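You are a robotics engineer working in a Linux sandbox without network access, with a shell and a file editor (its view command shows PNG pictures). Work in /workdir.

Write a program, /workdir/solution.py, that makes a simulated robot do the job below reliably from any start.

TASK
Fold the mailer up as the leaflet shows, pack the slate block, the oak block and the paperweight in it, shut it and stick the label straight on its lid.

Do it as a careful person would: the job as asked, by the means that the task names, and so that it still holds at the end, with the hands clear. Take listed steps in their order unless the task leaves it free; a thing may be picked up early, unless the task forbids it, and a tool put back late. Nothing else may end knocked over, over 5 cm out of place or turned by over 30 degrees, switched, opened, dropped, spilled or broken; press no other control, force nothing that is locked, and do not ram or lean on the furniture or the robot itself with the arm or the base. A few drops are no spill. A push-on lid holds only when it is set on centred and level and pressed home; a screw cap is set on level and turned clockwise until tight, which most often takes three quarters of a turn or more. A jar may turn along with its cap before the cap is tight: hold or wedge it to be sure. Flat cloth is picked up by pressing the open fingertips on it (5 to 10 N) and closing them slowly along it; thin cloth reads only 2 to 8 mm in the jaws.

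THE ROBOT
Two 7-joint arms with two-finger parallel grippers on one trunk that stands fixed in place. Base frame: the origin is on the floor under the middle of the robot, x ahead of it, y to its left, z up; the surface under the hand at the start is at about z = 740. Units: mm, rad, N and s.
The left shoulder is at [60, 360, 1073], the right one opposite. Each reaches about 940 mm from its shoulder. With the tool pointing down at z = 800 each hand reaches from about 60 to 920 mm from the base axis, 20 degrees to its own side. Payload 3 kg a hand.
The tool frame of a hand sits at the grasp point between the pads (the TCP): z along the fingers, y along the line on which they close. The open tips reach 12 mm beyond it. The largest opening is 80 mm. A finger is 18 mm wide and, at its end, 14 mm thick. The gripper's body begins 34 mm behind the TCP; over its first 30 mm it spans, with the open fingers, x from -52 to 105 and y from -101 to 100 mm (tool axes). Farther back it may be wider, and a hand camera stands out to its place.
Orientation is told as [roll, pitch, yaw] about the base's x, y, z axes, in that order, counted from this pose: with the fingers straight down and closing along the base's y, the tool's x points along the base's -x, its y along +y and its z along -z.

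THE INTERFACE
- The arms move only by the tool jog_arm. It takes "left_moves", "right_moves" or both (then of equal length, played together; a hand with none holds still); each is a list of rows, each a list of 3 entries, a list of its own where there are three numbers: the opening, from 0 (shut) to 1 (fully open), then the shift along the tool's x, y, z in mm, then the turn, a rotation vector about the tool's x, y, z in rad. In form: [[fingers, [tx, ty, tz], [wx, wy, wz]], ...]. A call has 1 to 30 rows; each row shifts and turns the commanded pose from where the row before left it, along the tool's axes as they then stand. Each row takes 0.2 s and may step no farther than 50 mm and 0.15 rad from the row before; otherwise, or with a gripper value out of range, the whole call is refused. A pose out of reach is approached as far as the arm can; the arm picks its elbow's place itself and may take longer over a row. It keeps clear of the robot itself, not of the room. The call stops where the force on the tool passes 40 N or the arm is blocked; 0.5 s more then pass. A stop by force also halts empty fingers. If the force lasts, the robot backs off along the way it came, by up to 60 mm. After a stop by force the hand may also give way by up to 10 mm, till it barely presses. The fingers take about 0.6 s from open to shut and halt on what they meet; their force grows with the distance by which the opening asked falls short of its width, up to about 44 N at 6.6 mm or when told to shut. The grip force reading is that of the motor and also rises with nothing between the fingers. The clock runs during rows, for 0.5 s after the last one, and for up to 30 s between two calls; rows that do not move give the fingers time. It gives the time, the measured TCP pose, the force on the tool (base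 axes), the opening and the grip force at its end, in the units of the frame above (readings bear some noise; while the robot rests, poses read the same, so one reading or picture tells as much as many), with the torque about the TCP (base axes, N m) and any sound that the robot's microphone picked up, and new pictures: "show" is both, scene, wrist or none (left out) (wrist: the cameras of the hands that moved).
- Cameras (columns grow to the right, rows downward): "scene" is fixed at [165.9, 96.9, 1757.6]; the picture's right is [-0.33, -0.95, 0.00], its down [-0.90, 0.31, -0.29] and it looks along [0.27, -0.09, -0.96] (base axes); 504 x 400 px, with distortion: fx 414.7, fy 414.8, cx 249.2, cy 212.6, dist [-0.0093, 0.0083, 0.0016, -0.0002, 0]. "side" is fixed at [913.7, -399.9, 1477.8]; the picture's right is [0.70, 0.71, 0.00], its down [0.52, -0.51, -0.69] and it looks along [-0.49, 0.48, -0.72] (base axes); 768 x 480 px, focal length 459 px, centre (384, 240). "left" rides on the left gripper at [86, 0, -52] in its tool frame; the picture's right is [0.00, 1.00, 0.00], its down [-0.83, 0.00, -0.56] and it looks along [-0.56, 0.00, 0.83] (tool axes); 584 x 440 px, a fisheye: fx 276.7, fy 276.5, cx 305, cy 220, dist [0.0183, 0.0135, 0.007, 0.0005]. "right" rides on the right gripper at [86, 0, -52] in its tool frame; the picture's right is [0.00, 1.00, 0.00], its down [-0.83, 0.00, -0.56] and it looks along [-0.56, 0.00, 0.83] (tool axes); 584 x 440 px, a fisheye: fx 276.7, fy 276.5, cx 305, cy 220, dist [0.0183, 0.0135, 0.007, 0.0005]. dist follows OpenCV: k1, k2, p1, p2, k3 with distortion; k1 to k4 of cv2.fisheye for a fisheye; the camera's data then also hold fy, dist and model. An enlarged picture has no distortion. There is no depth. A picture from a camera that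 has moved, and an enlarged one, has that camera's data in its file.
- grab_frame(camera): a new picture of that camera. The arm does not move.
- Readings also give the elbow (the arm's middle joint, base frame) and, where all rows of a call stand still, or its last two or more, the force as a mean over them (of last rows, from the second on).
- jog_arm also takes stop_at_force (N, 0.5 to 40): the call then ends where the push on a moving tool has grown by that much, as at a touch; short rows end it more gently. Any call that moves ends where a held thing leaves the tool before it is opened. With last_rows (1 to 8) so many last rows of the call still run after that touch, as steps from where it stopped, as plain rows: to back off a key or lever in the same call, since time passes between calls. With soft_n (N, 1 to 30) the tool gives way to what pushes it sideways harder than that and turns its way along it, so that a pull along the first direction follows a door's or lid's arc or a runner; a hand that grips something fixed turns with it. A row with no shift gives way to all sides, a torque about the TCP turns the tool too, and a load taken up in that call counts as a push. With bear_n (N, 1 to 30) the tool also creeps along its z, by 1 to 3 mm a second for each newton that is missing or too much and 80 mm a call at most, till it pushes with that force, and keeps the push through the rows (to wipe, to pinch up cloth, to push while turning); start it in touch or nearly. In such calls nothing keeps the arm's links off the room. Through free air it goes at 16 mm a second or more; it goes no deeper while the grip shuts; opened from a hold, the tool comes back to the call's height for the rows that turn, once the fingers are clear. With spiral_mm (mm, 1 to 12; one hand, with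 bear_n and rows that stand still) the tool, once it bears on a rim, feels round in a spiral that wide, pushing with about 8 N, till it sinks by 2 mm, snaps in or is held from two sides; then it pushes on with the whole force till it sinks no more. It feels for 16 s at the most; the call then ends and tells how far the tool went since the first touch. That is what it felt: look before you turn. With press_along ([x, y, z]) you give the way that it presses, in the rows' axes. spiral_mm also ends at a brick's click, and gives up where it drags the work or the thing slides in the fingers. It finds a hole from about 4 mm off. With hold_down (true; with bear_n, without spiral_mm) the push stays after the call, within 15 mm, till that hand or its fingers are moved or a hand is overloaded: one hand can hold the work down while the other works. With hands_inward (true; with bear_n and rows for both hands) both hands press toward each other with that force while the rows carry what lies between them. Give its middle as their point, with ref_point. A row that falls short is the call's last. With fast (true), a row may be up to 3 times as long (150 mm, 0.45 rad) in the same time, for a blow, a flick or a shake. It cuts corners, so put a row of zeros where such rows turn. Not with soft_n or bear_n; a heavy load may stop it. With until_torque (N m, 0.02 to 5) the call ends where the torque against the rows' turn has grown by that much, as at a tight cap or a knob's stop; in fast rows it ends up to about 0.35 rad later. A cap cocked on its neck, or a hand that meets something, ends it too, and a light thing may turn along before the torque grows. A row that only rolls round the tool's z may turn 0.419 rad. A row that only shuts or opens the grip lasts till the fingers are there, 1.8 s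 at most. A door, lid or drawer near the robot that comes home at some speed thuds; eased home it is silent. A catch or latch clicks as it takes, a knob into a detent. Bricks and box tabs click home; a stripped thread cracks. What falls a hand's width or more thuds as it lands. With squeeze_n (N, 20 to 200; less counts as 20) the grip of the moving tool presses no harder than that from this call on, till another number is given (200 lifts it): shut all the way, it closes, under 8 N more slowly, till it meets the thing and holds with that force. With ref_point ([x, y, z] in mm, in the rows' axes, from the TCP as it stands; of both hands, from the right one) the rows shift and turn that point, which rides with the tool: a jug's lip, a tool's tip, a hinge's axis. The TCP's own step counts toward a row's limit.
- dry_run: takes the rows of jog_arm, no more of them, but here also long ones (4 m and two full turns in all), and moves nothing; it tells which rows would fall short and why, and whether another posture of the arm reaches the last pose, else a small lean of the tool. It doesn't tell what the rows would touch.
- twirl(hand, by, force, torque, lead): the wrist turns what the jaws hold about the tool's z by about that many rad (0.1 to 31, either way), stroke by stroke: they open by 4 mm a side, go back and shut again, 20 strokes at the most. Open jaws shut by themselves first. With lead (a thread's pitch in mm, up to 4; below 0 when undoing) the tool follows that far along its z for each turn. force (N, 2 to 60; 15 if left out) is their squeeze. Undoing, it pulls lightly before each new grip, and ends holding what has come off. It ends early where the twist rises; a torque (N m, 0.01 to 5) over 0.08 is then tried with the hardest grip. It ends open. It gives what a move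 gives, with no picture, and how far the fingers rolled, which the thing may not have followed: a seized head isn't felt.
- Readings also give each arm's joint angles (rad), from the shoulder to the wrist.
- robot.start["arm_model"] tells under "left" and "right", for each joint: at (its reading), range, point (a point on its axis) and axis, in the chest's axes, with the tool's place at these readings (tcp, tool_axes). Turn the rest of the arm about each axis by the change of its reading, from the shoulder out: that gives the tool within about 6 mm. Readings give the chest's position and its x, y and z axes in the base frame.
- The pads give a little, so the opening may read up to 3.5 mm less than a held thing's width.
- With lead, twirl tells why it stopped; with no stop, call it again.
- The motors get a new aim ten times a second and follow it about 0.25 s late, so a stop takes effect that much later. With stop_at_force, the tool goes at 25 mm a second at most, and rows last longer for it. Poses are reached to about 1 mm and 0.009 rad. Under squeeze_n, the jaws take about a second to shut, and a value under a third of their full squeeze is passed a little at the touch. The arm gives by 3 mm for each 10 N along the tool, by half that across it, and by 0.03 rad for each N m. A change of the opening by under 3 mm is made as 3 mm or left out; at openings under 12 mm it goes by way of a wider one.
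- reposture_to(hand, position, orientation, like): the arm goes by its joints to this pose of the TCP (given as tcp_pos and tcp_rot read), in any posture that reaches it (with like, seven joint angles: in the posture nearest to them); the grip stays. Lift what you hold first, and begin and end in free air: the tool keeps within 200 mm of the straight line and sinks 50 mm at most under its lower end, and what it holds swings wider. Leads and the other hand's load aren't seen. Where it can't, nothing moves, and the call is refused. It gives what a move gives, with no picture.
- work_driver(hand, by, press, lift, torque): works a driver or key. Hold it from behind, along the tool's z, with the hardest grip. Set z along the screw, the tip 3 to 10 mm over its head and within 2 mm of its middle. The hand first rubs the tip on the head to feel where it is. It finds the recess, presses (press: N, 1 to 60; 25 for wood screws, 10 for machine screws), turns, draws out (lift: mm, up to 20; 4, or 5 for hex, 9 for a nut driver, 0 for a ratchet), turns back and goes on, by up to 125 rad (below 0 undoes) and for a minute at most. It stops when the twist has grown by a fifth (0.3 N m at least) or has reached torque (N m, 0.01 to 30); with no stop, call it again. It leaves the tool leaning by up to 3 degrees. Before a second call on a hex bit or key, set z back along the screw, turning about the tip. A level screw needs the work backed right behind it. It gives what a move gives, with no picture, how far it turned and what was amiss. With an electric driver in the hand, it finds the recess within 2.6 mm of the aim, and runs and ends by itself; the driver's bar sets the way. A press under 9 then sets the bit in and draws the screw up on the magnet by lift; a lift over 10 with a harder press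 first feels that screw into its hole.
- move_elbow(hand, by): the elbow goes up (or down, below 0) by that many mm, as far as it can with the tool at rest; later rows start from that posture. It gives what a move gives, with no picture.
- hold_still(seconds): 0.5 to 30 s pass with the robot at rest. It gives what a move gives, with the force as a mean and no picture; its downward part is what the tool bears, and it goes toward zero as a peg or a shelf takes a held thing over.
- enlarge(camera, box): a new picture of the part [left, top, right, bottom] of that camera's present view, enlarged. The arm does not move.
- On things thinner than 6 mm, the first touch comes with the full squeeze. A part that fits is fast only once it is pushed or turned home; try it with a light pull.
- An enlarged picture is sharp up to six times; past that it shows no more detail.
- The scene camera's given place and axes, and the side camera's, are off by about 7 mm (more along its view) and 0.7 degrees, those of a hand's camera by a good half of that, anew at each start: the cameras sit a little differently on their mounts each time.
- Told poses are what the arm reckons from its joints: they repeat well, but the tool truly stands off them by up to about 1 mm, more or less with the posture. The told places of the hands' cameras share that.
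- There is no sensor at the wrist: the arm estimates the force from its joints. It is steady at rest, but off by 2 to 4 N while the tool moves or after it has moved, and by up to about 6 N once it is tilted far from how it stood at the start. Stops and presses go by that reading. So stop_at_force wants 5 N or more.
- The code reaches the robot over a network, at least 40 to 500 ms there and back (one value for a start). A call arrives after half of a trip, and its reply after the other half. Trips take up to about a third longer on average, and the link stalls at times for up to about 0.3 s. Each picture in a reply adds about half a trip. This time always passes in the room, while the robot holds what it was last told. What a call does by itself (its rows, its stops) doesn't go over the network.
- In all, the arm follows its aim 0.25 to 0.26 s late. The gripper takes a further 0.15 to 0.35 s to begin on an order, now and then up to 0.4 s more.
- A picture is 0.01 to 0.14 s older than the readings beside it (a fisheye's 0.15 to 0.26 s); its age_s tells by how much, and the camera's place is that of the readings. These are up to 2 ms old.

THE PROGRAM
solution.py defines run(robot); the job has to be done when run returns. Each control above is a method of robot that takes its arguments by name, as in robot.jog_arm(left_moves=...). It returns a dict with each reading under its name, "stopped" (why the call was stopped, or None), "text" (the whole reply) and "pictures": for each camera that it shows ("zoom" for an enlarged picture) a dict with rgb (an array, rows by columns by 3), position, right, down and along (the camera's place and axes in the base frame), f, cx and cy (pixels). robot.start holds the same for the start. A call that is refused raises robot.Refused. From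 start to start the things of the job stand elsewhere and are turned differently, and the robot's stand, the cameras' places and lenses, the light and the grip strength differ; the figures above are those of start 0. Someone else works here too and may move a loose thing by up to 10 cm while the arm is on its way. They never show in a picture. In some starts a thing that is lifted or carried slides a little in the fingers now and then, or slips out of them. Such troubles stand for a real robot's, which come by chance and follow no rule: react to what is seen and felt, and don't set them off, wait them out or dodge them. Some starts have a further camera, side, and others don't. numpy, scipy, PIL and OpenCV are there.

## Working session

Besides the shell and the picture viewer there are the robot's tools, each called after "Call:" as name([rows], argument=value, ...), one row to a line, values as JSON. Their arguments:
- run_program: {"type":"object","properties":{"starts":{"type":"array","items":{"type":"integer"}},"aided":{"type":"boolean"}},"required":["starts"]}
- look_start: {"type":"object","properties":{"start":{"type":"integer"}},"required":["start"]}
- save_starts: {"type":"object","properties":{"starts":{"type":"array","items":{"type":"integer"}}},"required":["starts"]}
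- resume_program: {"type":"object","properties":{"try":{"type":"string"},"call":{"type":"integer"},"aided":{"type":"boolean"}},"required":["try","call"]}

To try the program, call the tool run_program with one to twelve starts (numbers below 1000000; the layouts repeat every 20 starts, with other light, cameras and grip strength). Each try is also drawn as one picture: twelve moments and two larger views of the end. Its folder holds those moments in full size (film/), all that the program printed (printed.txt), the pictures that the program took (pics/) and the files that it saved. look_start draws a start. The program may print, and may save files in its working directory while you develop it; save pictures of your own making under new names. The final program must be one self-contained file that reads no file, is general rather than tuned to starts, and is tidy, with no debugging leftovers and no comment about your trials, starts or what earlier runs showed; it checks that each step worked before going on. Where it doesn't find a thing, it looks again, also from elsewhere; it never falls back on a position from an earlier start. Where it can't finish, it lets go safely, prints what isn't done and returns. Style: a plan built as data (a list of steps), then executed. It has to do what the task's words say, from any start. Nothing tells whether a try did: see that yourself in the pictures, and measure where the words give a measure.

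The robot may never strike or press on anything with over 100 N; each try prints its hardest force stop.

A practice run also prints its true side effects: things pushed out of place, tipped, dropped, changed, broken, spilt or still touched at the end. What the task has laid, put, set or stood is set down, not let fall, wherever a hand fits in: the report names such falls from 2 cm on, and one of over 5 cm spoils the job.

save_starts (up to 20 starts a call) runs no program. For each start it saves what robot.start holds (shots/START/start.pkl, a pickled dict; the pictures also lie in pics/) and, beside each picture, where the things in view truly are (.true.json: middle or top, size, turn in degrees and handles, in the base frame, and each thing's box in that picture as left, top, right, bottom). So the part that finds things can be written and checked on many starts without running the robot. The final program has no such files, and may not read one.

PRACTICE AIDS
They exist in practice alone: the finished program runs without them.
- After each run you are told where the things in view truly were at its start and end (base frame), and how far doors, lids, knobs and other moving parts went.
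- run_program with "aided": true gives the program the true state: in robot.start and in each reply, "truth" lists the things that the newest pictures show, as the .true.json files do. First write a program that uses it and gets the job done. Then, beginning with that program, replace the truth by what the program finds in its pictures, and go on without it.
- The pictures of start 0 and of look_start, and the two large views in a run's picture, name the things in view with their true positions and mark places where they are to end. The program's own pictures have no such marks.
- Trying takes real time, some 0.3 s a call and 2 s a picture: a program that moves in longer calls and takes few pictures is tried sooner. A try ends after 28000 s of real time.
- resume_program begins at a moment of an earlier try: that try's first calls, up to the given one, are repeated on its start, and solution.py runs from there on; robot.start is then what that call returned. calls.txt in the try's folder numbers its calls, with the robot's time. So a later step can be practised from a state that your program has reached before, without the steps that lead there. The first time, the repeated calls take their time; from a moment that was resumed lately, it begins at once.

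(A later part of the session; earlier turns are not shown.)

```bash
cd /workdir; cat src/20_steps.py src/25_arms.py src/60_job.py
```

```text
# ================================================================ the steps that plans are made of

Within = namedtuple('Within', 'place')              # the poses of the next steps are in this frame
Aloof = namedtuple('Aloof', 'place load')           # the same, while the hands and their load (balls) keep off the mailer
Reach = namedtuple('Reach', 'hand pose height')     # up to that height, across in a chosen posture, and down
Move = namedtuple('Move', 'paths speed options')    # {hand: poses} in step, at `speed` mm a row
Touch = namedtuple('Touch', 'hand pose')            # feels for the height of what lies under the pose
Press = namedtuple('Press', 'hand force')           # after a Touch, pushes with this force vector
Wait = namedtuple('Wait', 'seconds')
Call = namedtuple('Call', 'function')               # function(job) senses, corrects or raises Setback
PutBack = namedtuple('PutBack', 'hand steps')       # from here on, how this hand sets its load down after a setback
Expect = namedtuple('Expect', 'world')              # the work is over, and this is what it should have led to


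def move(hand, poses, speed, **options):
    return Move({hand: poses if isinstance(poses, list) else [poses]}, speed, options)


def note(**facts):
    """A step that records something about the world which the pictures would not show."""
    return Call(lambda job: setattr(job, 'world', replace(job.world, **facts)))


def raised_to(pose, height):
    return vec(*pose[0][:2], max(pose[0][2], TABLE + height)), pose[1], pose[2]


def in_step(now, paths, length, angle):
    """Cuts the paths of one hand or both into rows: a list of {hand: pose}."""
    rows, now = [], {hand: now[hand] for hand in paths}
    for i in range(max(map(len, paths.values()))):
        goals = {hand: path[min(i, len(path) - 1)] for hand, path in paths.items()}
        twists = {hand: Rotation.from_matrix(now[hand][1].T @ goal[1]).as_rotvec() for hand, goal in goals.items()}
        count = max(max(np.linalg.norm(goals[hand][0] - now[hand][0]) / length, np.linalg.norm(twists[hand]) / angle)
                    for hand in goals)
        count = max(1, int(np.ceil(count - 1e-6)))
        for share in np.arange(1, count + 1) / count:
            rows.append({hand: (now[hand][0] + share * (goal[0] - now[hand][0]),
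                                now[hand][1] @ Rotation.from_rotvec(share * twists[hand]).as_matrix(), goal[2])
                         for hand, goal in goals.items()})
        now = goals
    return rows


class Rehearsal:
    """Plays steps on the model of the arms. Chooses the posture in which each Reach arrives, and
    tells the least margin (mm) that is then kept to the room, the other arm and the joints' ends."""

    ENOUGH = 45.

    def __init__(self, steps, aims):
        self.frames, self.legs = [dict(aims)], [[hand, None, 0] for hand in HANDS]
        self.loads, place, now = {}, Within(BASE), dict(aims)
        for index, step in enumerate(steps):
            first = len(self.frames)
            if isinstance(step, (Within, Aloof)):
                place = step
            elif isinstance(step, Move):
                self.play(now, {hand: [place.place.pose(pose) for pose in path] for hand, path in step.paths.items()})
            elif isinstance(step, Touch):
                self.play(now, {step.hand: [place.place.pose(step.pose)]})
            elif isinstance(step, Reach):
                goal = place.place.pose(step.pose)
                self.play(now, {step.hand: [raised_to(now[step.hand], step.height)]})
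                self.frames.append(dict(now))
                now[step.hand], first = raised_to(goal, step.height), len(self.frames)
                self.legs.append([step.hand, index, first])
                self.frames.append(dict(now))
                self.play(now, {step.hand: [goal]})
            if isinstance(place, Aloof):
                self.loads.update({id(pose): place.load for frame in self.frames[first:] for pose in frame.values()})
        self.frames.append(dict(now))

    def play(self, now, paths):
        for row in in_step(now, paths, 50, .2):
            now.update(row)
            last = self.frames[-1]
            if any(np.linalg.norm(now[h][0] - last[h][0]) > 22 or abs(now[h][1] - last[h][1]).max() > .1 for h in row):
                self.frames.append(dict(now))

    def hand_balls(self):
        """Balls that cover all the room which the hands take up on their way, and which of them are to keep off the mailer."""
        poses = {id(pose): pose for hand, index, first in self.legs if index is not None for pose in self.poses_of(hand, first)}
        swept = []
        for key, (p, R, opening) in poses.items():
            balls = np.vstack([*self.loads.get(key, ()), Linkage.SHOULDERS, Linkage.HAND])
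            balls[FINGERS, 1] *= (opening / 2 + 7) / 47
            swept.append(np.c_[p + balls[:, :3] @ R.T, balls[:, 3]])
        return np.vstack(swept), np.repeat([key in self.loads for key in poses], list(map(len, swept)))

    def poses_of(self, hand, first):
        end = min([start for h, _, start in self.legs if h == hand and start > first] + [len(self.frames)])
        return [frame[hand] for frame in self.frames[first:end]]

    @staticmethod
    def own_margin(linkage, q, boxes, cloud, with_hand=False):
        balls = linkage.balls(q.reshape(-1, 7)).reshape(*q.shape[:-1], -1, 4)
        outer = balls[..., FOREARM.start:, :] if with_hand else balls[..., FOREARM, :]
        cramped = (q[..., 3] > 2.65) & (-linkage.handedness * q[..., 4] > 1.1)      # the controller then wants more room
        wrist = balls[..., FOREARM.stop - 5:, :]
        margins = [200 * linkage.slack(q), clearance(outer, boxes), cloud_clearance(outer, cloud),
                   (outer[..., 2] - outer[..., 3]).min(-1) - TABLE, gap(balls[..., UPPER_ARM, :], wrist) - 20,
                   np.where(cramped, gap(balls[..., PILLAR, :], wrist) - 90, np.inf)]
        return np.min(margins, (0, 1)), balls

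    def try_leg(self, linkage, starts, poses, boxes, cloud):
        """The best few of these postures: their margins, and their joints and balls at each pose."""
        q, track, strain, last = starts, [], np.zeros(len(starts)), None
        for pose in poses:
            if pose is not last:
                after, miss = linkage.follow(q, *pose[:2])
                strain = np.maximum(strain, np.maximum(abs(after - q).max(1) / .7, miss / 25))
                q, last = after, pose
                track.append(q)
        margins, balls = self.own_margin(linkage, np.array(track), boxes, cloud)
        agility = linkage.agility(np.vstack(track)).reshape(len(track), -1).min(0)
        margins = np.min([margins, 80 * (1 - strain), 300 * (agility - .07)], 0)
        times = np.cumsum([a is not b for a, b in zip(poses, [None] + poses)]) - 1
        best = np.argsort(abs(starts - linkage.rest)[:, :6].sum(1) - np.minimum(margins, self.ENOUGH))[:12]
        return margins[best], np.array(track)[times][:, best], balls[times][:, best]

    def choose(self, linkages, joints, boxes, cloud, at_least=-np.inf):
        """Returns the margin, and the posture for each Reach by its place in the list of steps."""
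        options, balls = [], {hand: np.zeros((len(self.frames), HAND.start + len(Linkage.HAND), 4)) for hand in HANDS}
        for hand, index, first in self.legs:
            poses, linkage = self.poses_of(hand, first), linkages[hand]
            starts = joints[hand][None] if index is None else linkage.postures(*poses[0][:2], joints[hand])
            if not len(starts):
                return -999., None
            options.append(self.try_leg(linkage, starts, poses, boxes, cloud))
            if index is not None and options[-1][0].max() < at_least:
                return options[-1][0].max(), None
            balls[hand][first:first + len(poses)] = options[-1][2][:, 0]
        for _ in range(2):
            least, postures, now = np.inf, {}, dict(joints)
            for (hand, index, first), (margins, track, swept) in zip(self.legs, options):
                other = balls[HANDS[hand == 'left']][first:first + len(track), None]
                margins, effort = np.minimum(margins, gap_between_arms(swept, other).min(0) - 15), 0
                if index is not None:
                    way = linkages[hand].way(now[hand], track[0], 10)
                    free, passing = self.own_margin(linkages[hand], way[1:-1], boxes, cloud, with_hand=True)
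                    astray = linkages[hand].wander(way)[0]
                    margins = np.min([margins, free, gap(passing, other[:1]).min(0) - 15, (300 - astray) / 2], 0)
                    effort = abs(track[0] - now[hand]).sum(1) + abs(track[0] - linkages[hand].rest)[:, :6].sum(1)
                best = np.argmax(np.minimum(margins, self.ENOUGH) - effort)
                postures[index], now[hand] = track[0, best], track[-1, best]
                balls[hand][first:first + len(track)] = swept[:, best]
                if index is not None or len(track) > 1 and abs(track[-1] - track[0]).max() > .3:
                    least = min(least, margins[best])
        return least, postures


# ================================================================ moving the arms

class Arms:
    """Moves the hands through poses given in the base frame, and keeps the latest readings."""

    def __init__(self, robot):
        self.robot, self.last = robot, robot.start
        self.aim = {hand: (*self.pose(hand), FULL if self.width(hand) > 78 else self.width(hand)) for hand in HANDS}
        self.heard = ''

    def pose(self, hand):
        return vec(*self.last[hand + '_tcp_pos']), Rotation.from_euler('xyz', self.last[hand + '_tcp_rot']).as_matrix() @ DOWN

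    def push(self, hand):
        return -vec(*self.last[hand + '_wrist_force'])

    def width(self, hand):
        return self.last[hand + '_gripper_width']

    def holds(self, hand):
        return self.aim[hand][2] == 0 and self.width(hand) > .8

    def joints(self):
        return {hand: vec(*self.last[hand + '_joint angles']) for hand in HANDS}

    def call(self, name, **arguments):
        try:
            self.last = {**self.last, **getattr(self.robot, name)(**arguments)}
        except self.robot.Refused as refusal:
            raise Setback(f'{name} was refused: {refusal}')
        self.heard += ' '.join(line for line in self.last['text'].split('\n') if 'heard' in line)

    def take_pose_as_aim(self, *hands):
        for hand in hands:
            self.aim[hand] = (*self.pose(hand), self.aim[hand][2])

    def go(self, paths, speed=45., turn=.145, **options):
        """Plays the paths. Returns whether a touch that was asked for ended them."""
        rows = in_step(self.aim, paths, speed, turn)
        while rows:
            moves = {hand + '_moves': [] for hand in paths}
            for row in rows[:30]:
                for hand, (p, R, opening) in row.items():
                    start, axes, _ = self.aim[hand]
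                    moves[hand + '_moves'].append([float(np.clip(opening / FULL, 0, 1)), (axes.T @ (p - start)).tolist(),
                                                   Rotation.from_matrix(axes.T @ R).as_rotvec().tolist()])
                self.aim.update(row)
            self.call('jog_arm', **moves, **options)
            stop = self.last['stopped']
            if stop or 'out of reach' in self.last['text']:
                self.take_pose_as_aim(*paths)
                if stop and 'as much as was asked' in stop:
                    return True
                if not stop or 'left the tool' not in stop:
                    raise Setback(stop or 'a pose was out of reach')
                if not all(path[-1][2] == 0 for path in paths.values()):
                    return self.go({hand: path[-1:] for hand, path in paths.items()}, speed, turn, **options)
                raise Mishap('the jaws lost what they held')
            rows = rows[30:]
        return False

    def swing(self, hand, pose, posture):
        """Goes by the joints to a pose in free air."""
        angles = Rotation.from_matrix(pose[1] @ DOWN).as_euler('xyz')
        self.call('reposture_to', hand=hand, position=pose[0].tolist(), orientation=angles.tolist(), like=posture.tolist())
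        if self.last['stopped'] or np.linalg.norm(self.pose(hand)[0] - pose[0]) > 5:
            self.take_pose_as_aim(hand)
            raise Setback(self.last['stopped'] or 'a pose was not reached')
        self.aim[hand] = (*pose[:2], self.aim[hand][2])


# ================================================================ carrying plans out

class Job:
    ATTEMPTS = 7

    def __init__(self, robot):
        self.arms = Arms(robot)
        self.linkages = {hand: Linkage(robot.start, hand) for hand in HANDS}
        self.planner, self.eyes = Planner(self.arms, self.linkages), Eyes(self.arms, self.linkages)
        self.world, self.frame, self.posture, self.put_backs = None, BASE, None, {}
        self.offset, self.tare = ({hand: np.zeros(3) for hand in HANDS} for _ in range(2))

    def undone(self):
        return [(stage, task) for stage in JOB for task in stage.tasks if not self.world or not task.done(self.world)]

    def work(self):
        """Looks, does the first task that is not yet done, and looks again, till none is left."""
        self.world, attempts, fewest = self.eyes.survey(self), Counter(), np.inf
        while self.undone():
            before, (stage, task), fewest = self.world, self.undone()[0], min(fewest, len(self.undone()))
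            plan = self.planner.next_plan(before, stage)
            if not plan or plan.margin < -30:
                raise Setback(f'found no safe way to {task.name}')
            attempts[fewest, task.name, plan.name] += 1
            if attempts[fewest, task.name, plan.name] > self.ATTEMPTS:
                raise Setback(f'could not {plan.name}')
            try:
                self.execute(plan.steps, plan.postures)
            except Setback as setback:
                if self.world is not plan.outcome and not isinstance(setback, Mishap):
                    self.planner.distrust(plan, before)
                self.let_go()
            self.go_to_lookouts(self.world)
            self.world = self.eyes.look(self, self.world, before if self.world is plan.outcome else plan.outcome)

    def execute(self, steps, postures=None):
        self.put_backs = {}
        for index, step in enumerate(steps):
            self.posture = postures.get(index) if postures else None
            getattr(self, type(step).__name__.lower())(*step)

    def let_go(self):
        """Draws the empty hands back, sets down what the others hold, and draws them back too."""
        def withdraw(hand):
            clear = self.arms.aim[hand]
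            if not (self.world and self.world.carries_label(hand)):
                clear = opened(clear, max(clear[2], min(self.arms.width(hand) + 8, FULL)))
            for pose, speed in ((clear, 5), (backed(clear, 60), 10), (raised_to(backed(clear, 60), HIGH), 25)):
                self.arms.go({hand: [pose]}, speed)

        put_backs = self.put_backs
        for hand in sorted(HANDS, key=self.arms.holds):
            for attempt in range(4):
                with suppress(Setback):
                    if hand in put_backs and self.arms.holds(hand) and attempt < 2:
                        (self.frame, steps), self.offset[hand] = put_backs[hand], np.zeros(3)
                        self.execute(steps)
                    if self.arms.aim[hand][0][2] < TABLE + HIGH - 1:
                        withdraw(hand)
                    break

    def go_to_lookouts(self, world, roll=0):
        """A hand that cannot get to its lookout stays where it is."""
        for hand in HANDS:
            pose, (position, axes, _) = lookout(hand, world.mailer, roll), self.arms.aim[hand]
            if np.linalg.norm(position - BASE.points(pose[0])) > 20 or abs(axes - pose[1]).max() > .3:
                steps = [Within(BASE), Reach(hand, opened(pose, 0) if world.carries_label(hand) else pose, HIGH)]
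                postures = Rehearsal(steps, self.arms.aim).choose(self.linkages, self.arms.joints(), world.fixtures(), cKDTree([Z]))[1]
                with suppress(Setback):
                    self.execute(steps if postures else [], postures)

    # ------------------------------------------------------------ one method for each kind of step

    def within(self, place):
        self.frame = place

    def aloof(self, place, _load):
        self.frame = place

    def reach(self, hand, pose, height):
        goal, now = self.frame.pose(pose), self.arms.aim[hand]
        self.offset[hand] = np.zeros(3)
        if now[0][2] < TABLE + height - 1:
            self.arms.go({hand: [raised_to(now, height)]})
        start = raised_to(now, height), self.arms.joints()[hand]
        stops = [(self.linkages[hand].tool_pose(posture), posture) for posture in self.linkages[hand].stations(start[1], self.posture)]
        for before, stop in zip([start, *stops], [*stops, (raised_to(goal, height), self.posture)]):
            try:
                self.arms.swing(hand, *stop)
            except Setback:
                self.arms.swing(hand, *before)
                raise
        if goal[0][2] < TABLE + height - 1 or abs(goal[2] - now[2]) > 1:
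            easing = [shifted(goal, z=z) for z in (60, 35, 15, 0) if z == 0 or goal[0][2] + z < TABLE + height]
            self.arms.go({hand: [raised_to(goal, height), *easing]})

    def move(self, paths, speed, options=()):
        return self.arms.go({hand: [self.frame.pose(shifted(pose, *self.offset[hand])) for pose in path]
                             for hand, path in paths.items()}, speed, **dict(options))

    def touch(self, hand, pose):
        self.tare[hand] = self.push(hand)
        if not self.move({hand: [shifted(pose, z=-8)]}, 2.5, {'stop_at_force': 5}):
            raise Setback(f'the {hand} hand felt nothing under it')
        self.offset[hand][2] = self.frame.local(self.arms.pose(hand)[0])[2] - pose[0][2]

    def press(self, hand, force):
        for _ in range(4):
            lack = force - (self.push(hand) - self.tare[hand])
            if abs(lack).max() > 2.5:
                step = self.frame.axes @ np.clip(lack / (5, 5, 3), -5, 5)
                self.arms.go({hand: [shifted(self.arms.aim[hand], *step)]}, 2)

    def wait(self, seconds):
        self.arms.call('hold_still', seconds=seconds)

    def call(self, function):
        function(self)

    def putback(self, hand, steps):
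        self.put_backs[hand] = self.frame, steps

    def expect(self, world):
        self.world = world

    # ------------------------------------------------------------ for the steps that sense

    def push(self, hand):
        return self.arms.push(hand) @ self.frame.axes

    def glance_at_block(self, hand, name):
        """Looks at the block from just above it, and aims at where it is now."""
        seen = self.eyes.block_under(hand, name, self.frame)
        self.world = replace(self.world, blocks={**self.world.blocks, name: seen or NOWHERE})
        if not seen or seen.distance(self.frame) > 12 or abs(self.frame.turn_to(seen)) > 12:
            raise Mishap(f'the {name} is not where it was')
        self.frame = seen

    def glance_at_label(self, hand):
        seen = self.eyes.label_under(hand, self.frame)
        if not seen or seen.distance(self.frame) > 20 or abs(self.frame.turn_to(seen)) > 10:
            self.world = replace(self.world, feeder=NOWHERE)
            raise Mishap('the label is not where it was')
        self.frame = seen.seen_from(self.frame.side)

    def check_feeder(self, hand):
        if self.eyes.label_under(hand, self.frame):
            raise Setback('the label stayed on the feeder')


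def run(robot):
    job = Job(robot)
    try:
        job.work()
    except Setback as setback:
        job.let_go()
        print(f'Stopped: {setback}. Not done:', ', '.join(task.name for _, task in job.undone()))
```

```bash
cd /workdir; cat src/45_pack.py src/50_plan.py
```

```text
# ================================================================ plans for the blocks and the label

CARRY = 60., 140., HIGH     # heights for carrying a block, the lowest that is clear being the best
OVER_WALLS, ON_RIMS = 104., 35.5    # heights of the hand when a block in it clears the walls, and when its palm lies on them

# The hand is too wide to let a block go nearer than 28 mm to a side wall, so the second one pushes the first aside.
# name: (how far the fingertips reach down its sides, where along the floor it goes down and then where it is left)
PACKING = {'slate block': (11, [-39]), 'oak block': (6, [18, -12]), 'paperweight': (12, [36])}


def gripped_size(name, camera):
    """The block's extent along the jaws' pads and between them."""
    return BLOCKS[name][:2] if camera % 180 == 0 else BLOCKS[name][1::-1]


def block_grasp(world, name, camera, depth):
    """The jaws astride the block, opened as far as its neighbours allow."""
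    place, R = world.blocks[name], attitude(camera)
    others = [block_box(*other) for other in world.blocks.items() if other[0] != name]
    for opening in np.minimum(gripped_size(name, camera)[1] + vec(24, 18, 12, 8), FULL):
        fingers = place.points([R @ (x, y * (opening / 2 + 14), -8) for x in (-9, 0, 9) for y in (-1, 1)])
        if clearance(as_balls(fingers), others) > 4:
            break
    return vec(0, 0, BLOCKS[name][2] + 12 - depth), R, opening


def carrying(place, name, camera):
    return Aloof(place, [(x, y, 6, 14) for x, y in rectangle(*np.subtract(gripped_size(name, camera), 24))])


def at_height(pose, z, opening=None):
    return vec(*pose[0][:2], z), pose[1], pose[2] if opening is None else opening


def set_block_down(hand, grasp, height):
    held = opened(grasp, 0)
    return [move(hand, [at_height(held, height), shifted(held, z=25)], 25), move(hand, shifted(held, z=9), 8), Touch(hand, held),
            move(hand, shifted(held, z=.5), 2), move(hand, shifted(grasp, z=.5), 2), move(hand, shifted(grasp, z=40), 15)]


def take_block(world, name, hand, camera, height, depth=13):
    place, grasp, width = world.blocks[name], block_grasp(world, name, camera, depth), gripped_size(name, camera)[1]
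    return [carrying(place, name, camera), Reach(hand, at_height(grasp, 140), HIGH), Call(lambda job: job.glance_at_block(hand, name)),
            move(hand, at_height(grasp, 45), 30), move(hand, grasp, 4), *grip(hand, grasp, width - 4, width + 2),
            PutBack(hand, [Within(place), *set_block_down(hand, grasp, height)]), move(hand, at_height(grasp, height, 0), 20)]


def park_block(world, name, hand, camera, height, spot):
    return [*take_block(world, name, hand, camera, height), carrying(spot, name, camera),
            *set_block_down(hand, block_grasp(world, name, camera, 13), height)]


def pack_block(world, name, hand, camera, height):
    """Brings a block in from the front and lowers it as far as the hand goes in."""
    def over(x, z, opening=0, y=-6):
        return vec(x, y, z), attitude(-90), opening

    def is_on_rims(job):
        if not -3 < job.offset[hand][2] < 5:
            raise Setback(f'the {name} did not go in')

    (depth, stops), place, parted = PACKING[name], world.blocks[name], BLOCKS[name][1] + 5
    (x, y, _), high = world.mailer.local(place.origin), max(height, OVER_WALLS)
    nearing = [over(x, height, y=min(y, -60)), over(np.clip(x, -200, 200), high, y=np.clip(y, -140, -60))]
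    entering = [over(stops[0], high, y=-60), over(stops[0], OVER_WALLS)]
    putting_back = [move(hand, (nearing + entering)[::-1], 20), Within(place), *set_block_down(hand, block_grasp(world, name, camera, depth), height)]
    return [*take_block(world, name, hand, camera, height, depth), carrying(world.mailer, name, camera), move(hand, nearing, 25),
            Within(world.mailer), PutBack(hand, putting_back), move(hand, entering, 25),
            move(hand, over(stops[0], ON_RIMS + 8), 5, stop_at_force=8), Touch(hand, over(stops[0], ON_RIMS)), Call(is_on_rims),
            move(hand, [over(x, ON_RIMS + 1.5) for x in stops], 4), move(hand, over(stops[-1], ON_RIMS + 1.5, parted), 4),
            move(hand, over(stops[-1], 110, parted), 15)]


LABEL_PADS = rot(X, 45) @ attitude(0)


def peel_label(hand, R, steep):
    """The lower pad bends the label's free end up along its arc, so that the jaws can shut on it clear of the feeder."""
    def pad(y, z, opening=30 + 1.7 * steep):
        lower = rot(X, -steep) @ LABEL_PADS @ vec(0, finger_towards(LABEL_PADS, -Z) * opening / 2, -3)
        return vec(0, y - LABEL_LENGTH / 2, FEEDER_TOP + z) - lower, rot(X, -steep) @ R, opening

    arc = [pad(*at) for at in np.linspace((1.5, 9, 30 + 1.7 * steep), (6 + .3 * steep, 18 + .25 * steep, 30), 6)]
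    return [Reach(hand, pad(.5 * steep - 40, 70), 200), Call(lambda job: job.glance_at_label(hand)), move(hand, pad(-22, 30), 20),
            move(hand, [pad(-22, -5), pad(0, -5)], 8), move(hand, [pad(0, 2), *arc], 2), *grip(hand, arc[-1], 0, 1.5),
            move(hand, pad(40, 85, 0), 4), move(hand, pad(1.5 * steep, 150, 0), 15), Call(lambda job: job.check_feeder(hand))]


def lay_label(hand, R, presser, x, bearing):
    """Lowers the label far end first, pins that end and lets the near end go."""
    def held(slope, length, opening=0):
        along = vec(0, -np.cos(np.radians(slope)), np.sin(np.radians(slope)))
        return vec(x, 42, 69.5) + length * along + 3 * LABEL_PADS[:, 2], R, opening

    pin, parted = tip_at(vec(x, 26, 69), -Z, attitude(bearing, 45, bearing), 16), shifted(held(18, 82, 16), 0, 5.6, 5.6)
    return [Reach(hand, shifted(held(49, 85), z=30), 200),
            move(hand, [held(*at) for at in ((49, 85), (44, 85), (35, 84.5), (25, 83), (18, 82))], 4),
            Reach(presser, backed(pin, 40), 200), move(presser, shifted(pin, z=8), 8), *bear_down(presser, pin, 10),
            note(peeled=None), move(hand, parted, 4), move(hand, shifted(parted, y=-32), 2), move(hand, backed(shifted(parted, y=-36), 90), 15),
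            let_up(presser, pin), move(presser, backed(pin, 120), 25)]


def stick_label(world, side, worker, holder, skew, slew, steep):
    """`skew` turns the pinning hand aside, `slew` and `steep` the carrying one, for the sake of their arms."""
    worker, side, slew = grasp = world.peeled or (worker, side, slew)
    R, holder = LABEL_PADS @ rot(Y, slew), HANDS[worker == 'left']
    peel = [] if world.peeled else [Aloof(world.feeder.seen_from(side), ()), *peel_label(worker, R, steep), note(peeled=grasp)]
    return [*peel, Within(world.mailer.seen_from(side)),
            *lay_label(worker, R, holder, 15 * side, 90 + skew * side * (1 if holder == 'left' else -1))]


def press_label(world, hand, bearing):
    dabs = [tip_at(vec(0, y, 68 + .03 * y), -Z, attitude(bearing, 10, bearing), 16) for y in (17, 1, -15, -31, 33)]
    return [Within(world.label), Reach(hand, shifted(dabs[0], z=25), HIGH),
            *[step for dab in dabs for step in (move(hand, shifted(dab, z=7), 8), *bear_down(hand, dab, 9), move(hand, shifted(dab, z=7), 5))]]


REST = {'left': (vec(430, 320, 320), attitude(150), FULL), 'right': (vec(430, -290, 320), attitude(215), FULL)}


# ================================================================ the job, as a list of tasks

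Task = namedtuple('Task', 'name done build ways result')    # build(world, **way) gives its steps
Stage = namedtuple('Stage', 'site tasks')                   # done in one place, best near `site`: x, and y from the bench
Plan = namedtuple('Plan', 'name way margin steps postures reach outcome')


def fold(name, done, build, ways, result):
    def in_place(world, side, **way):
        return [Within(world.mailer.seen_from(side)), *build(mirrored_angles(world.angles, side), **way)]
    return Task(name, done, in_place, ways, lambda world: world.folded(result))


def past(least, *panels):
    return lambda world: all(world.angles[panel] >= least for panel in panels)


def at_end(*ends):
    """The hand on the side of that end works there, and the other one holds."""
    return [dict(side=end, holder=HANDS[end < 0], worker=HANDS[end > 0]) for end in ends]


def any_way(**choices):
    return [dict(side=side, holder=holder, worker=worker, **dict(zip(choices, values)))
            for values in product(*choices.values()) for side in (1, -1) for holder, worker in (HANDS, HANDS[::-1])]


def grasps(*cameras):
    return [dict(hand=hand, camera=camera, height=height) for height in CARRY for hand in HANDS[::-1] for camera in cameras]


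def side_wall(name, end):
    ears, outer = [('front ear', end), ('back ear', end)], ('outer', end)
    roll = fold(f'roll the {name} side in', lambda world: world.locked(end), roll_side, at_end(end), {})
    return [fold(f'fold the {name} ears in', lambda world: past(68, *ears)(world) or past(22, outer)(world), fold_ears, at_end(end),
                 dict.fromkeys(ears, 87)),
            fold(f'raise the {name} side', past(22, outer), raise_side, at_end(end), {outer: 38}),
            roll._replace(result=lambda world: world.with_latched(end))]


def packing(name):
    def without(world):
        return replace(world, blocks={other: place for other, place in world.blocks.items() if other != name})
    return Task(f'pack the {name}', lambda world: name not in world.blocks, partial(pack_block, name=name), grasps(0, 180), without)


WINGS = ('wing', 1), ('wing', -1)

JOB = [
    Stage(None, [
        fold('loosen the front wall', past(7, 'front'), loosen_front, any_way(turn=(0, 25, -25)), {'front': 14}),
        fold('raise the front wall', past(68, 'front'), raise_front, any_way(turn=(0, 25), skew=(1, -1)), {'front': 82})]),
    Stage((460, 350), [
        fold('raise the back wall', past(55, 'back'), raise_back, at_end(1, -1), {'back': 78})]),
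    Stage((475, 425), side_wall('right', 1)),
    Stage((490, 385), side_wall('left', -1)),
    Stage((490, 385), [
        *map(packing, BLOCKS),
        fold('crease the tuck', past(25, 'tuck'), crease_tuck,
             [dict(side=1, holder='right', worker='left'), dict(side=-1, holder='left', worker='right')], {'tuck': 42}),
        fold('crease the lid', past(17, 'lid'), crease_lid,
             [dict(side=1, worker='left'), dict(side=-1, worker='right')], {'lid': 35, 'tuck': 36}),
        fold('crease the left wing', past(20, WINGS[1]), crease_wing, at_end(-1), {WINGS[1]: 34, 'lid': 28}),
        fold('crease the right wing', past(20, WINGS[0]), crease_wing, at_end(1), {WINGS[0]: 34, 'lid': 26}),
        fold('put the wings in', past(75, *WINGS), put_wings_in, at_end(1), {**dict.fromkeys(WINGS, 88), 'lid': 39, 'tuck': 40}),
        fold('shut the lid', past(85, 'lid'), shut_lid, at_end(-1, 1), {'lid': 91, 'tuck': 90}),
        Task('lay the label on', lambda world: world.label, stick_label,
             any_way(steep=(0, 18), slew=(0, 22, -22, 45, -45), skew=(25, 45, 0)), lambda world: replace(world, label=world.mailer, peeled=None)),
        Task('press the label down', lambda world: world.label and world.pressed, press_label,
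             [dict(hand=hand, bearing=bearing) for bearing in (-90, -65, -115, 90, 65, 115) for hand in HANDS],
             lambda world: replace(world, pressed=True))]),
]


# ================================================================ choosing where and how to do a task

def lookout(hand, target, roll=0):
    """A pose, clear of the work, from which the hand's camera sees the target."""
    position = REST[hand][0]
    away = position[:2] - (target.x, target.y)
    bearing = np.degrees(np.arctan2(away[1], away[0]))
    slant = np.degrees(np.arctan2(np.linalg.norm(away) + 86, position[2] + 30))
    return position, attitude(bearing + roll, max(0, slant - 27), bearing), FULL


MARGINS, COSTS = (-60, 4, 16), (332, 12, 0)     # what it counts against a site that a task there has so small a margin (mm)


def shortfall(plans):
    return sum(np.interp(plan.margin, MARGINS, COSTS) for plan in plans)


class Planner:
    GOOD = 20.      # a margin, in mm, that leaves nothing to be wished

    def __init__(self, arms, linkages):
        self.arms, self.linkages = arms, linkages
        self.accepted = {}          # for each run of tasks, by its last, the shortfall at the best site that was found
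        self.chosen = {}            # for each task, its site and how many tasks are to be done there
        self.known = {}             # for each task, the best way last found and its margin
        self.refusals = Counter()   # for each task, how often it has ruled out a site
        self.regrasped = Counter()  # for each block, how often it was set down anew for a better grasp
        self.failures = []          # task, way and where the mailer stood

    def distrust(self, plan, world):
        self.failures.append((plan.name, plan.way, world.mailer))
        self.chosen.clear()

    def rehearse(self, world, task, way, at_least):
        outcome = task.result(world)
        steps = task.build(world, **way)
        used = {step.hand for step in steps if isinstance(step, Reach)}
        steps += [Expect(outcome), Within(BASE), *[Reach(hand, lookout(hand, outcome.mailer), HIGH) for hand in HANDS if hand in used]]
        failed = sum((name, tried) == (task.name, str(way)) and site.distance(world.mailer) < 40 for name, tried, site in self.failures)
        rehearsal, fixtures, doubt = Rehearsal(steps, self.arms.aim), world.fixtures(), 10 * failed + way.get('height', 0) / 40
        (reach, aloof), cloud = rehearsal.hand_balls(), cKDTree(world.mailer.points(mailer_points(world.angles)))
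        margin, postures = min(clearance(reach, fixtures) + 8, self.GOOD + 5), None
        if aloof.any():
            margin = min(margin, cloud_clearance(reach[aloof], cloud) + 6)
        if margin - doubt > at_least:
            arm_margin, postures = rehearsal.choose(self.linkages, self.arms.joints(), fixtures, cloud, at_least + doubt)
            margin = min(margin, arm_margin)
        return Plan(task.name, str(way), margin - doubt, steps, postures, reach, outcome)

    def best_way(self, world, task, at_least=-60.):
        """The first way of doing a task that keeps a good margin, or else the best one; None if none is above `at_least`.
        The way that was best before is tried first, and is kept if what limits it has not changed."""
        best, (known_way, known_margin) = None, self.known.get(task.name, (None, np.inf))
        for way in sorted(task.ways, key=lambda way: str(way) != known_way):
            plan = self.rehearse(world, task, way, at_least)
            if plan.postures and plan.margin > at_least:
                best, at_least = plan, plan.margin + 1
                self.known[task.name] = plan.way, plan.margin
            if plan.way == known_way and abs(plan.margin - known_margin) < .1 or best and best.margin > self.GOOD + 3:
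                break
        return best

    def all_in_turn(self, world, tasks, allowed):
        """Plans for these tasks, or None if their shortfall is more than is allowed. Those that were tight before are tried first."""
        worlds, plans = [world], {}
        for task in tasks:
            worlds.append(task.result(worlds[-1]))
        for task, before in sorted(zip(tasks, worlds), key=lambda pair: -self.refusals[pair[0].name]):
            at_least = np.interp(allowed - shortfall(plans.values()), COSTS[::-1], MARGINS[::-1])
            plan = plans[task.name] = self.best_way(before, task, at_least)
            if not plan:
                self.refusals[task.name] += 1
                return None
        return [plans[task.name] for task in tasks]

    @staticmethod
    def free_room(world, places):
        """The least room round the mailer in these places, where its floor has to be on the table."""
        points, floor = mailer_points(world.angles), np.c_[rectangle(186, 103), np.zeros(4)]
        outline = np.vstack([place.points(points) for place in places])
        nearest = min(place.points(floor)[:, 0].min() for place in places)
        return min(clearance(as_balls(outline), world.fixtures()), nearest - world.edge)

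    def sites(self, world, stage):
        """Places with room for the mailer: close together near the stage's site, and sparser further off."""
        x, y = max(stage.site[0], world.edge + 75), world.bench + stage.site[1]
        offsets = sorted(product(range(-120, 151, 30), range(-180, 91, 30), range(-24, 25, 12)),
                         key=lambda offset: np.linalg.norm(np.multiply(offset, (1, 1.2, 5))))
        sites = [Place(x + dx, y + dy, turn - 90) for dx, dy, turn in offsets]
        sites = [site for site in sites if self.free_room(world, [site]) > 15]
        return (sites[:30] + sites[30::3])[:100]

    def route(self, world, goal):
        """Places through which the mailer can be drawn to the goal."""
        def through(*places):
            legs = zip(places, places[1:])
            return [a.towards(b, share) for a, b in legs
                    for share in np.linspace(0, 1, 2 + int(max(a.distance(b) / 25, abs(a.turn_to(b)) / 7)))[1:]]

        start = world.mailer
        needed = min(15, self.free_room(world, [start]) - 1)
        ways = [through(start, goal)]
        if self.free_room(world, ways[0]) < needed:
            middle = start.towards(goal, .5)
            ways += [through(start, Place(middle.x + dx, middle.y + dy, start.towards(goal, share).yaw), goal)
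                     for dx, dy, share in product(range(-100, 101, 50), range(-100, 101, 50), (0, .5, 1))]
        return max(ways, key=lambda way: min(self.free_room(world, way), needed) - .1 * len(way))

    def best_site(self, world, stage, tasks):
        """Where these tasks can best be done in turn, and their least margin there."""
        site, plans = world.mailer, self.all_in_turn(world, tasks, COSTS[0])
        least = shortfall(plans) + max(0, -self.free_room(world, [site])) if plans else COSTS[0]
        if least > self.accepted.get(tasks[-1].name, 0) + 10:
            least -= 8
            for tried, other in enumerate(self.sites(world, stage)):
                if least <= .4 * tried:
                    break
                there = self.all_in_turn(replace(world, mailer=other), tasks, least)
                if there:
                    site, plans, least = other, there, shortfall(there)
            self.accepted[tasks[-1].name] = least
        return site, min(plan.margin for plan in plans) if plans else MARGINS[0]

    def choose_site(self, world, stage, tasks):
        """Where the mailer is to stand for the first of these tasks and, if one place serves them all, for the others; and their plans there."""
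        def is_movable(state):
            return stage.site and state.angles['lid'] < 15

        name = tasks[0].name
        if is_movable(world) and name not in self.chosen:
            site, margin = self.best_site(world, stage, tasks)
            if margin < MARGINS[1] and len(tasks) > 1 and is_movable(tasks[0].result(world)):
                tasks = tasks[:1]
                site = self.best_site(world, stage, tasks)[0]
            self.chosen[name] = site, len(tasks)
        site, count = self.chosen[name] if is_movable(world) else (world.mailer, 1)
        if site.distance(world.mailer) < 8 and abs(site.turn_to(world.mailer)) < 4:
            site = world.mailer
        there = replace(world, mailer=site)
        return site, self.all_in_turn(there, tasks[:count], COSTS[0]) or self.all_in_turn(there, tasks[:1], COSTS[0])

    @staticmethod
    def room_for(world, places, plans):
        """Balls that cover the room which the mailer and the hands need close above the table."""
        points = mailer_points(world.angles)
        balls = np.vstack([np.empty((0, 4))] + [as_balls(place.points(points)) for place in places]
                          + [plan.reach for plan in plans if len(plan.outcome.blocks) == len(world.blocks)])
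        return balls[balls[:, 2] - balls[:, 3] < TABLE + 35]

    def parking(self, world, name, needed, wanted):
        """A plan that takes a block out of the room that is needed next and, if it can, of that wanted later."""
        def stretch(points, shoulder):
            return np.maximum(0, abs(np.linalg.norm(points[..., :2] - shoulder, axis=-1) - 560) - 180)

        others, here = [block_box(*other) for other in world.blocks.items() if other[0] != name], world.blocks[name].origin
        spots = level_grid(np.arange(world.edge + 55, world.leaflet.x, 25), world.bench + np.arange(60, TABLE_WIDTH, 25), 10).reshape(-1, 3)
        balls = np.c_[spots, np.full(len(spots), 40)][:, None]
        spots, balls = (values[(gap(balls, needed) > 15) & (clearance(balls, others) > 0)] for values in (spots, balls))
        merits = (np.clip(gap(balls, wanted), -10, 25) + 3 * np.minimum(clearance(balls, others), 25)
                  + 1.5 * np.minimum(clearance(balls, world.fixtures()), 85) - .1 * np.linalg.norm(spots - here, axis=1)
                  + .3 * np.minimum(np.linalg.norm(spots - world.mailer.origin, axis=1), 330)
                  - .6 * np.minimum(*[stretch(spots, shoulder) + stretch(here, shoulder) for shoulder in ((60, -360), (60, 360))]))
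        best = None
        for tried in range(min(16, len(spots))):
            point = spots[merits.argmax()]
            merits -= np.interp(np.linalg.norm(spots - point, axis=1), [0, 10, 100], [999, 30, 0])
            for camera, spot in product((0, 90), turned_about(point, (0, 90))):
                task = Task(f'move the {name} aside', None, partial(park_block, name=name, spot=spot), grasps(camera, camera + 180),
                            lambda before: replace(before, blocks={**before.blocks, name: spot}))
                best = self.best_way(world, task, best.margin + 2 if best else -20) or best
                if best and best.margin >= self.GOOD - 5 - tried:
                    return best
        return best

    def regrasping(self, world):
        """A plan that sets a block down anew if, where it lies, it is hard to take the way it is packed."""
        room = self.room_for(world, [world.mailer], [])
        for name in world.blocks:
            taking = self.best_way(world, Task(f'take the {name}', None, partial(take_block, name=name), grasps(0, 180), replace))
            margin = taking.margin if taking else MARGINS[0]
            plan = margin < 3 and self.regrasped[name] < 3 and self.parking(world, name, room, room)
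            if plan and plan.margin > margin + 8:
                self.regrasped[name] += 1
                return plan
        return None

    def next_plan(self, world, stage):
        """What to do next for this stage: clear a block away, slide the mailer, or its next task."""
        tasks = [task for task in stage.tasks if not task.done(world)]
        regrasping = stage is JOB[-1] and self.regrasping(world)
        if regrasping:
            return regrasping
        site, plans = self.choose_site(world, stage, tasks)
        way = [world.mailer]
        if plans and site is not world.mailer:
            way += self.route(world, site)
            ways = [dict(side=side, holder=holder) for side, holder in ((1, 'left'), (-1, 'right'), (1, 'right'), (-1, 'left'))]
            plans.insert(0, self.best_way(world, Task('slide the mailer', None, partial(slide, way=way[1:]), ways,
                                                      lambda before: replace(before, mailer=site))))
        if not plans or not plans[0]:
            return None
        needed = self.room_for(world, way if len(way) > 1 else [], plans if len(way) > 1 or not stage.site else plans[:1])
        for name, place in world.blocks.items():
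            if len(needed) and clearance(needed, [block_box(name, place)]) < (8 if len(way) == 1 else 14):
                parking = self.parking(world, name, needed, np.vstack([needed, self.room_for(world, way[-1:], plans)]))
                if parking:
                    return parking
        return plans[0]
```

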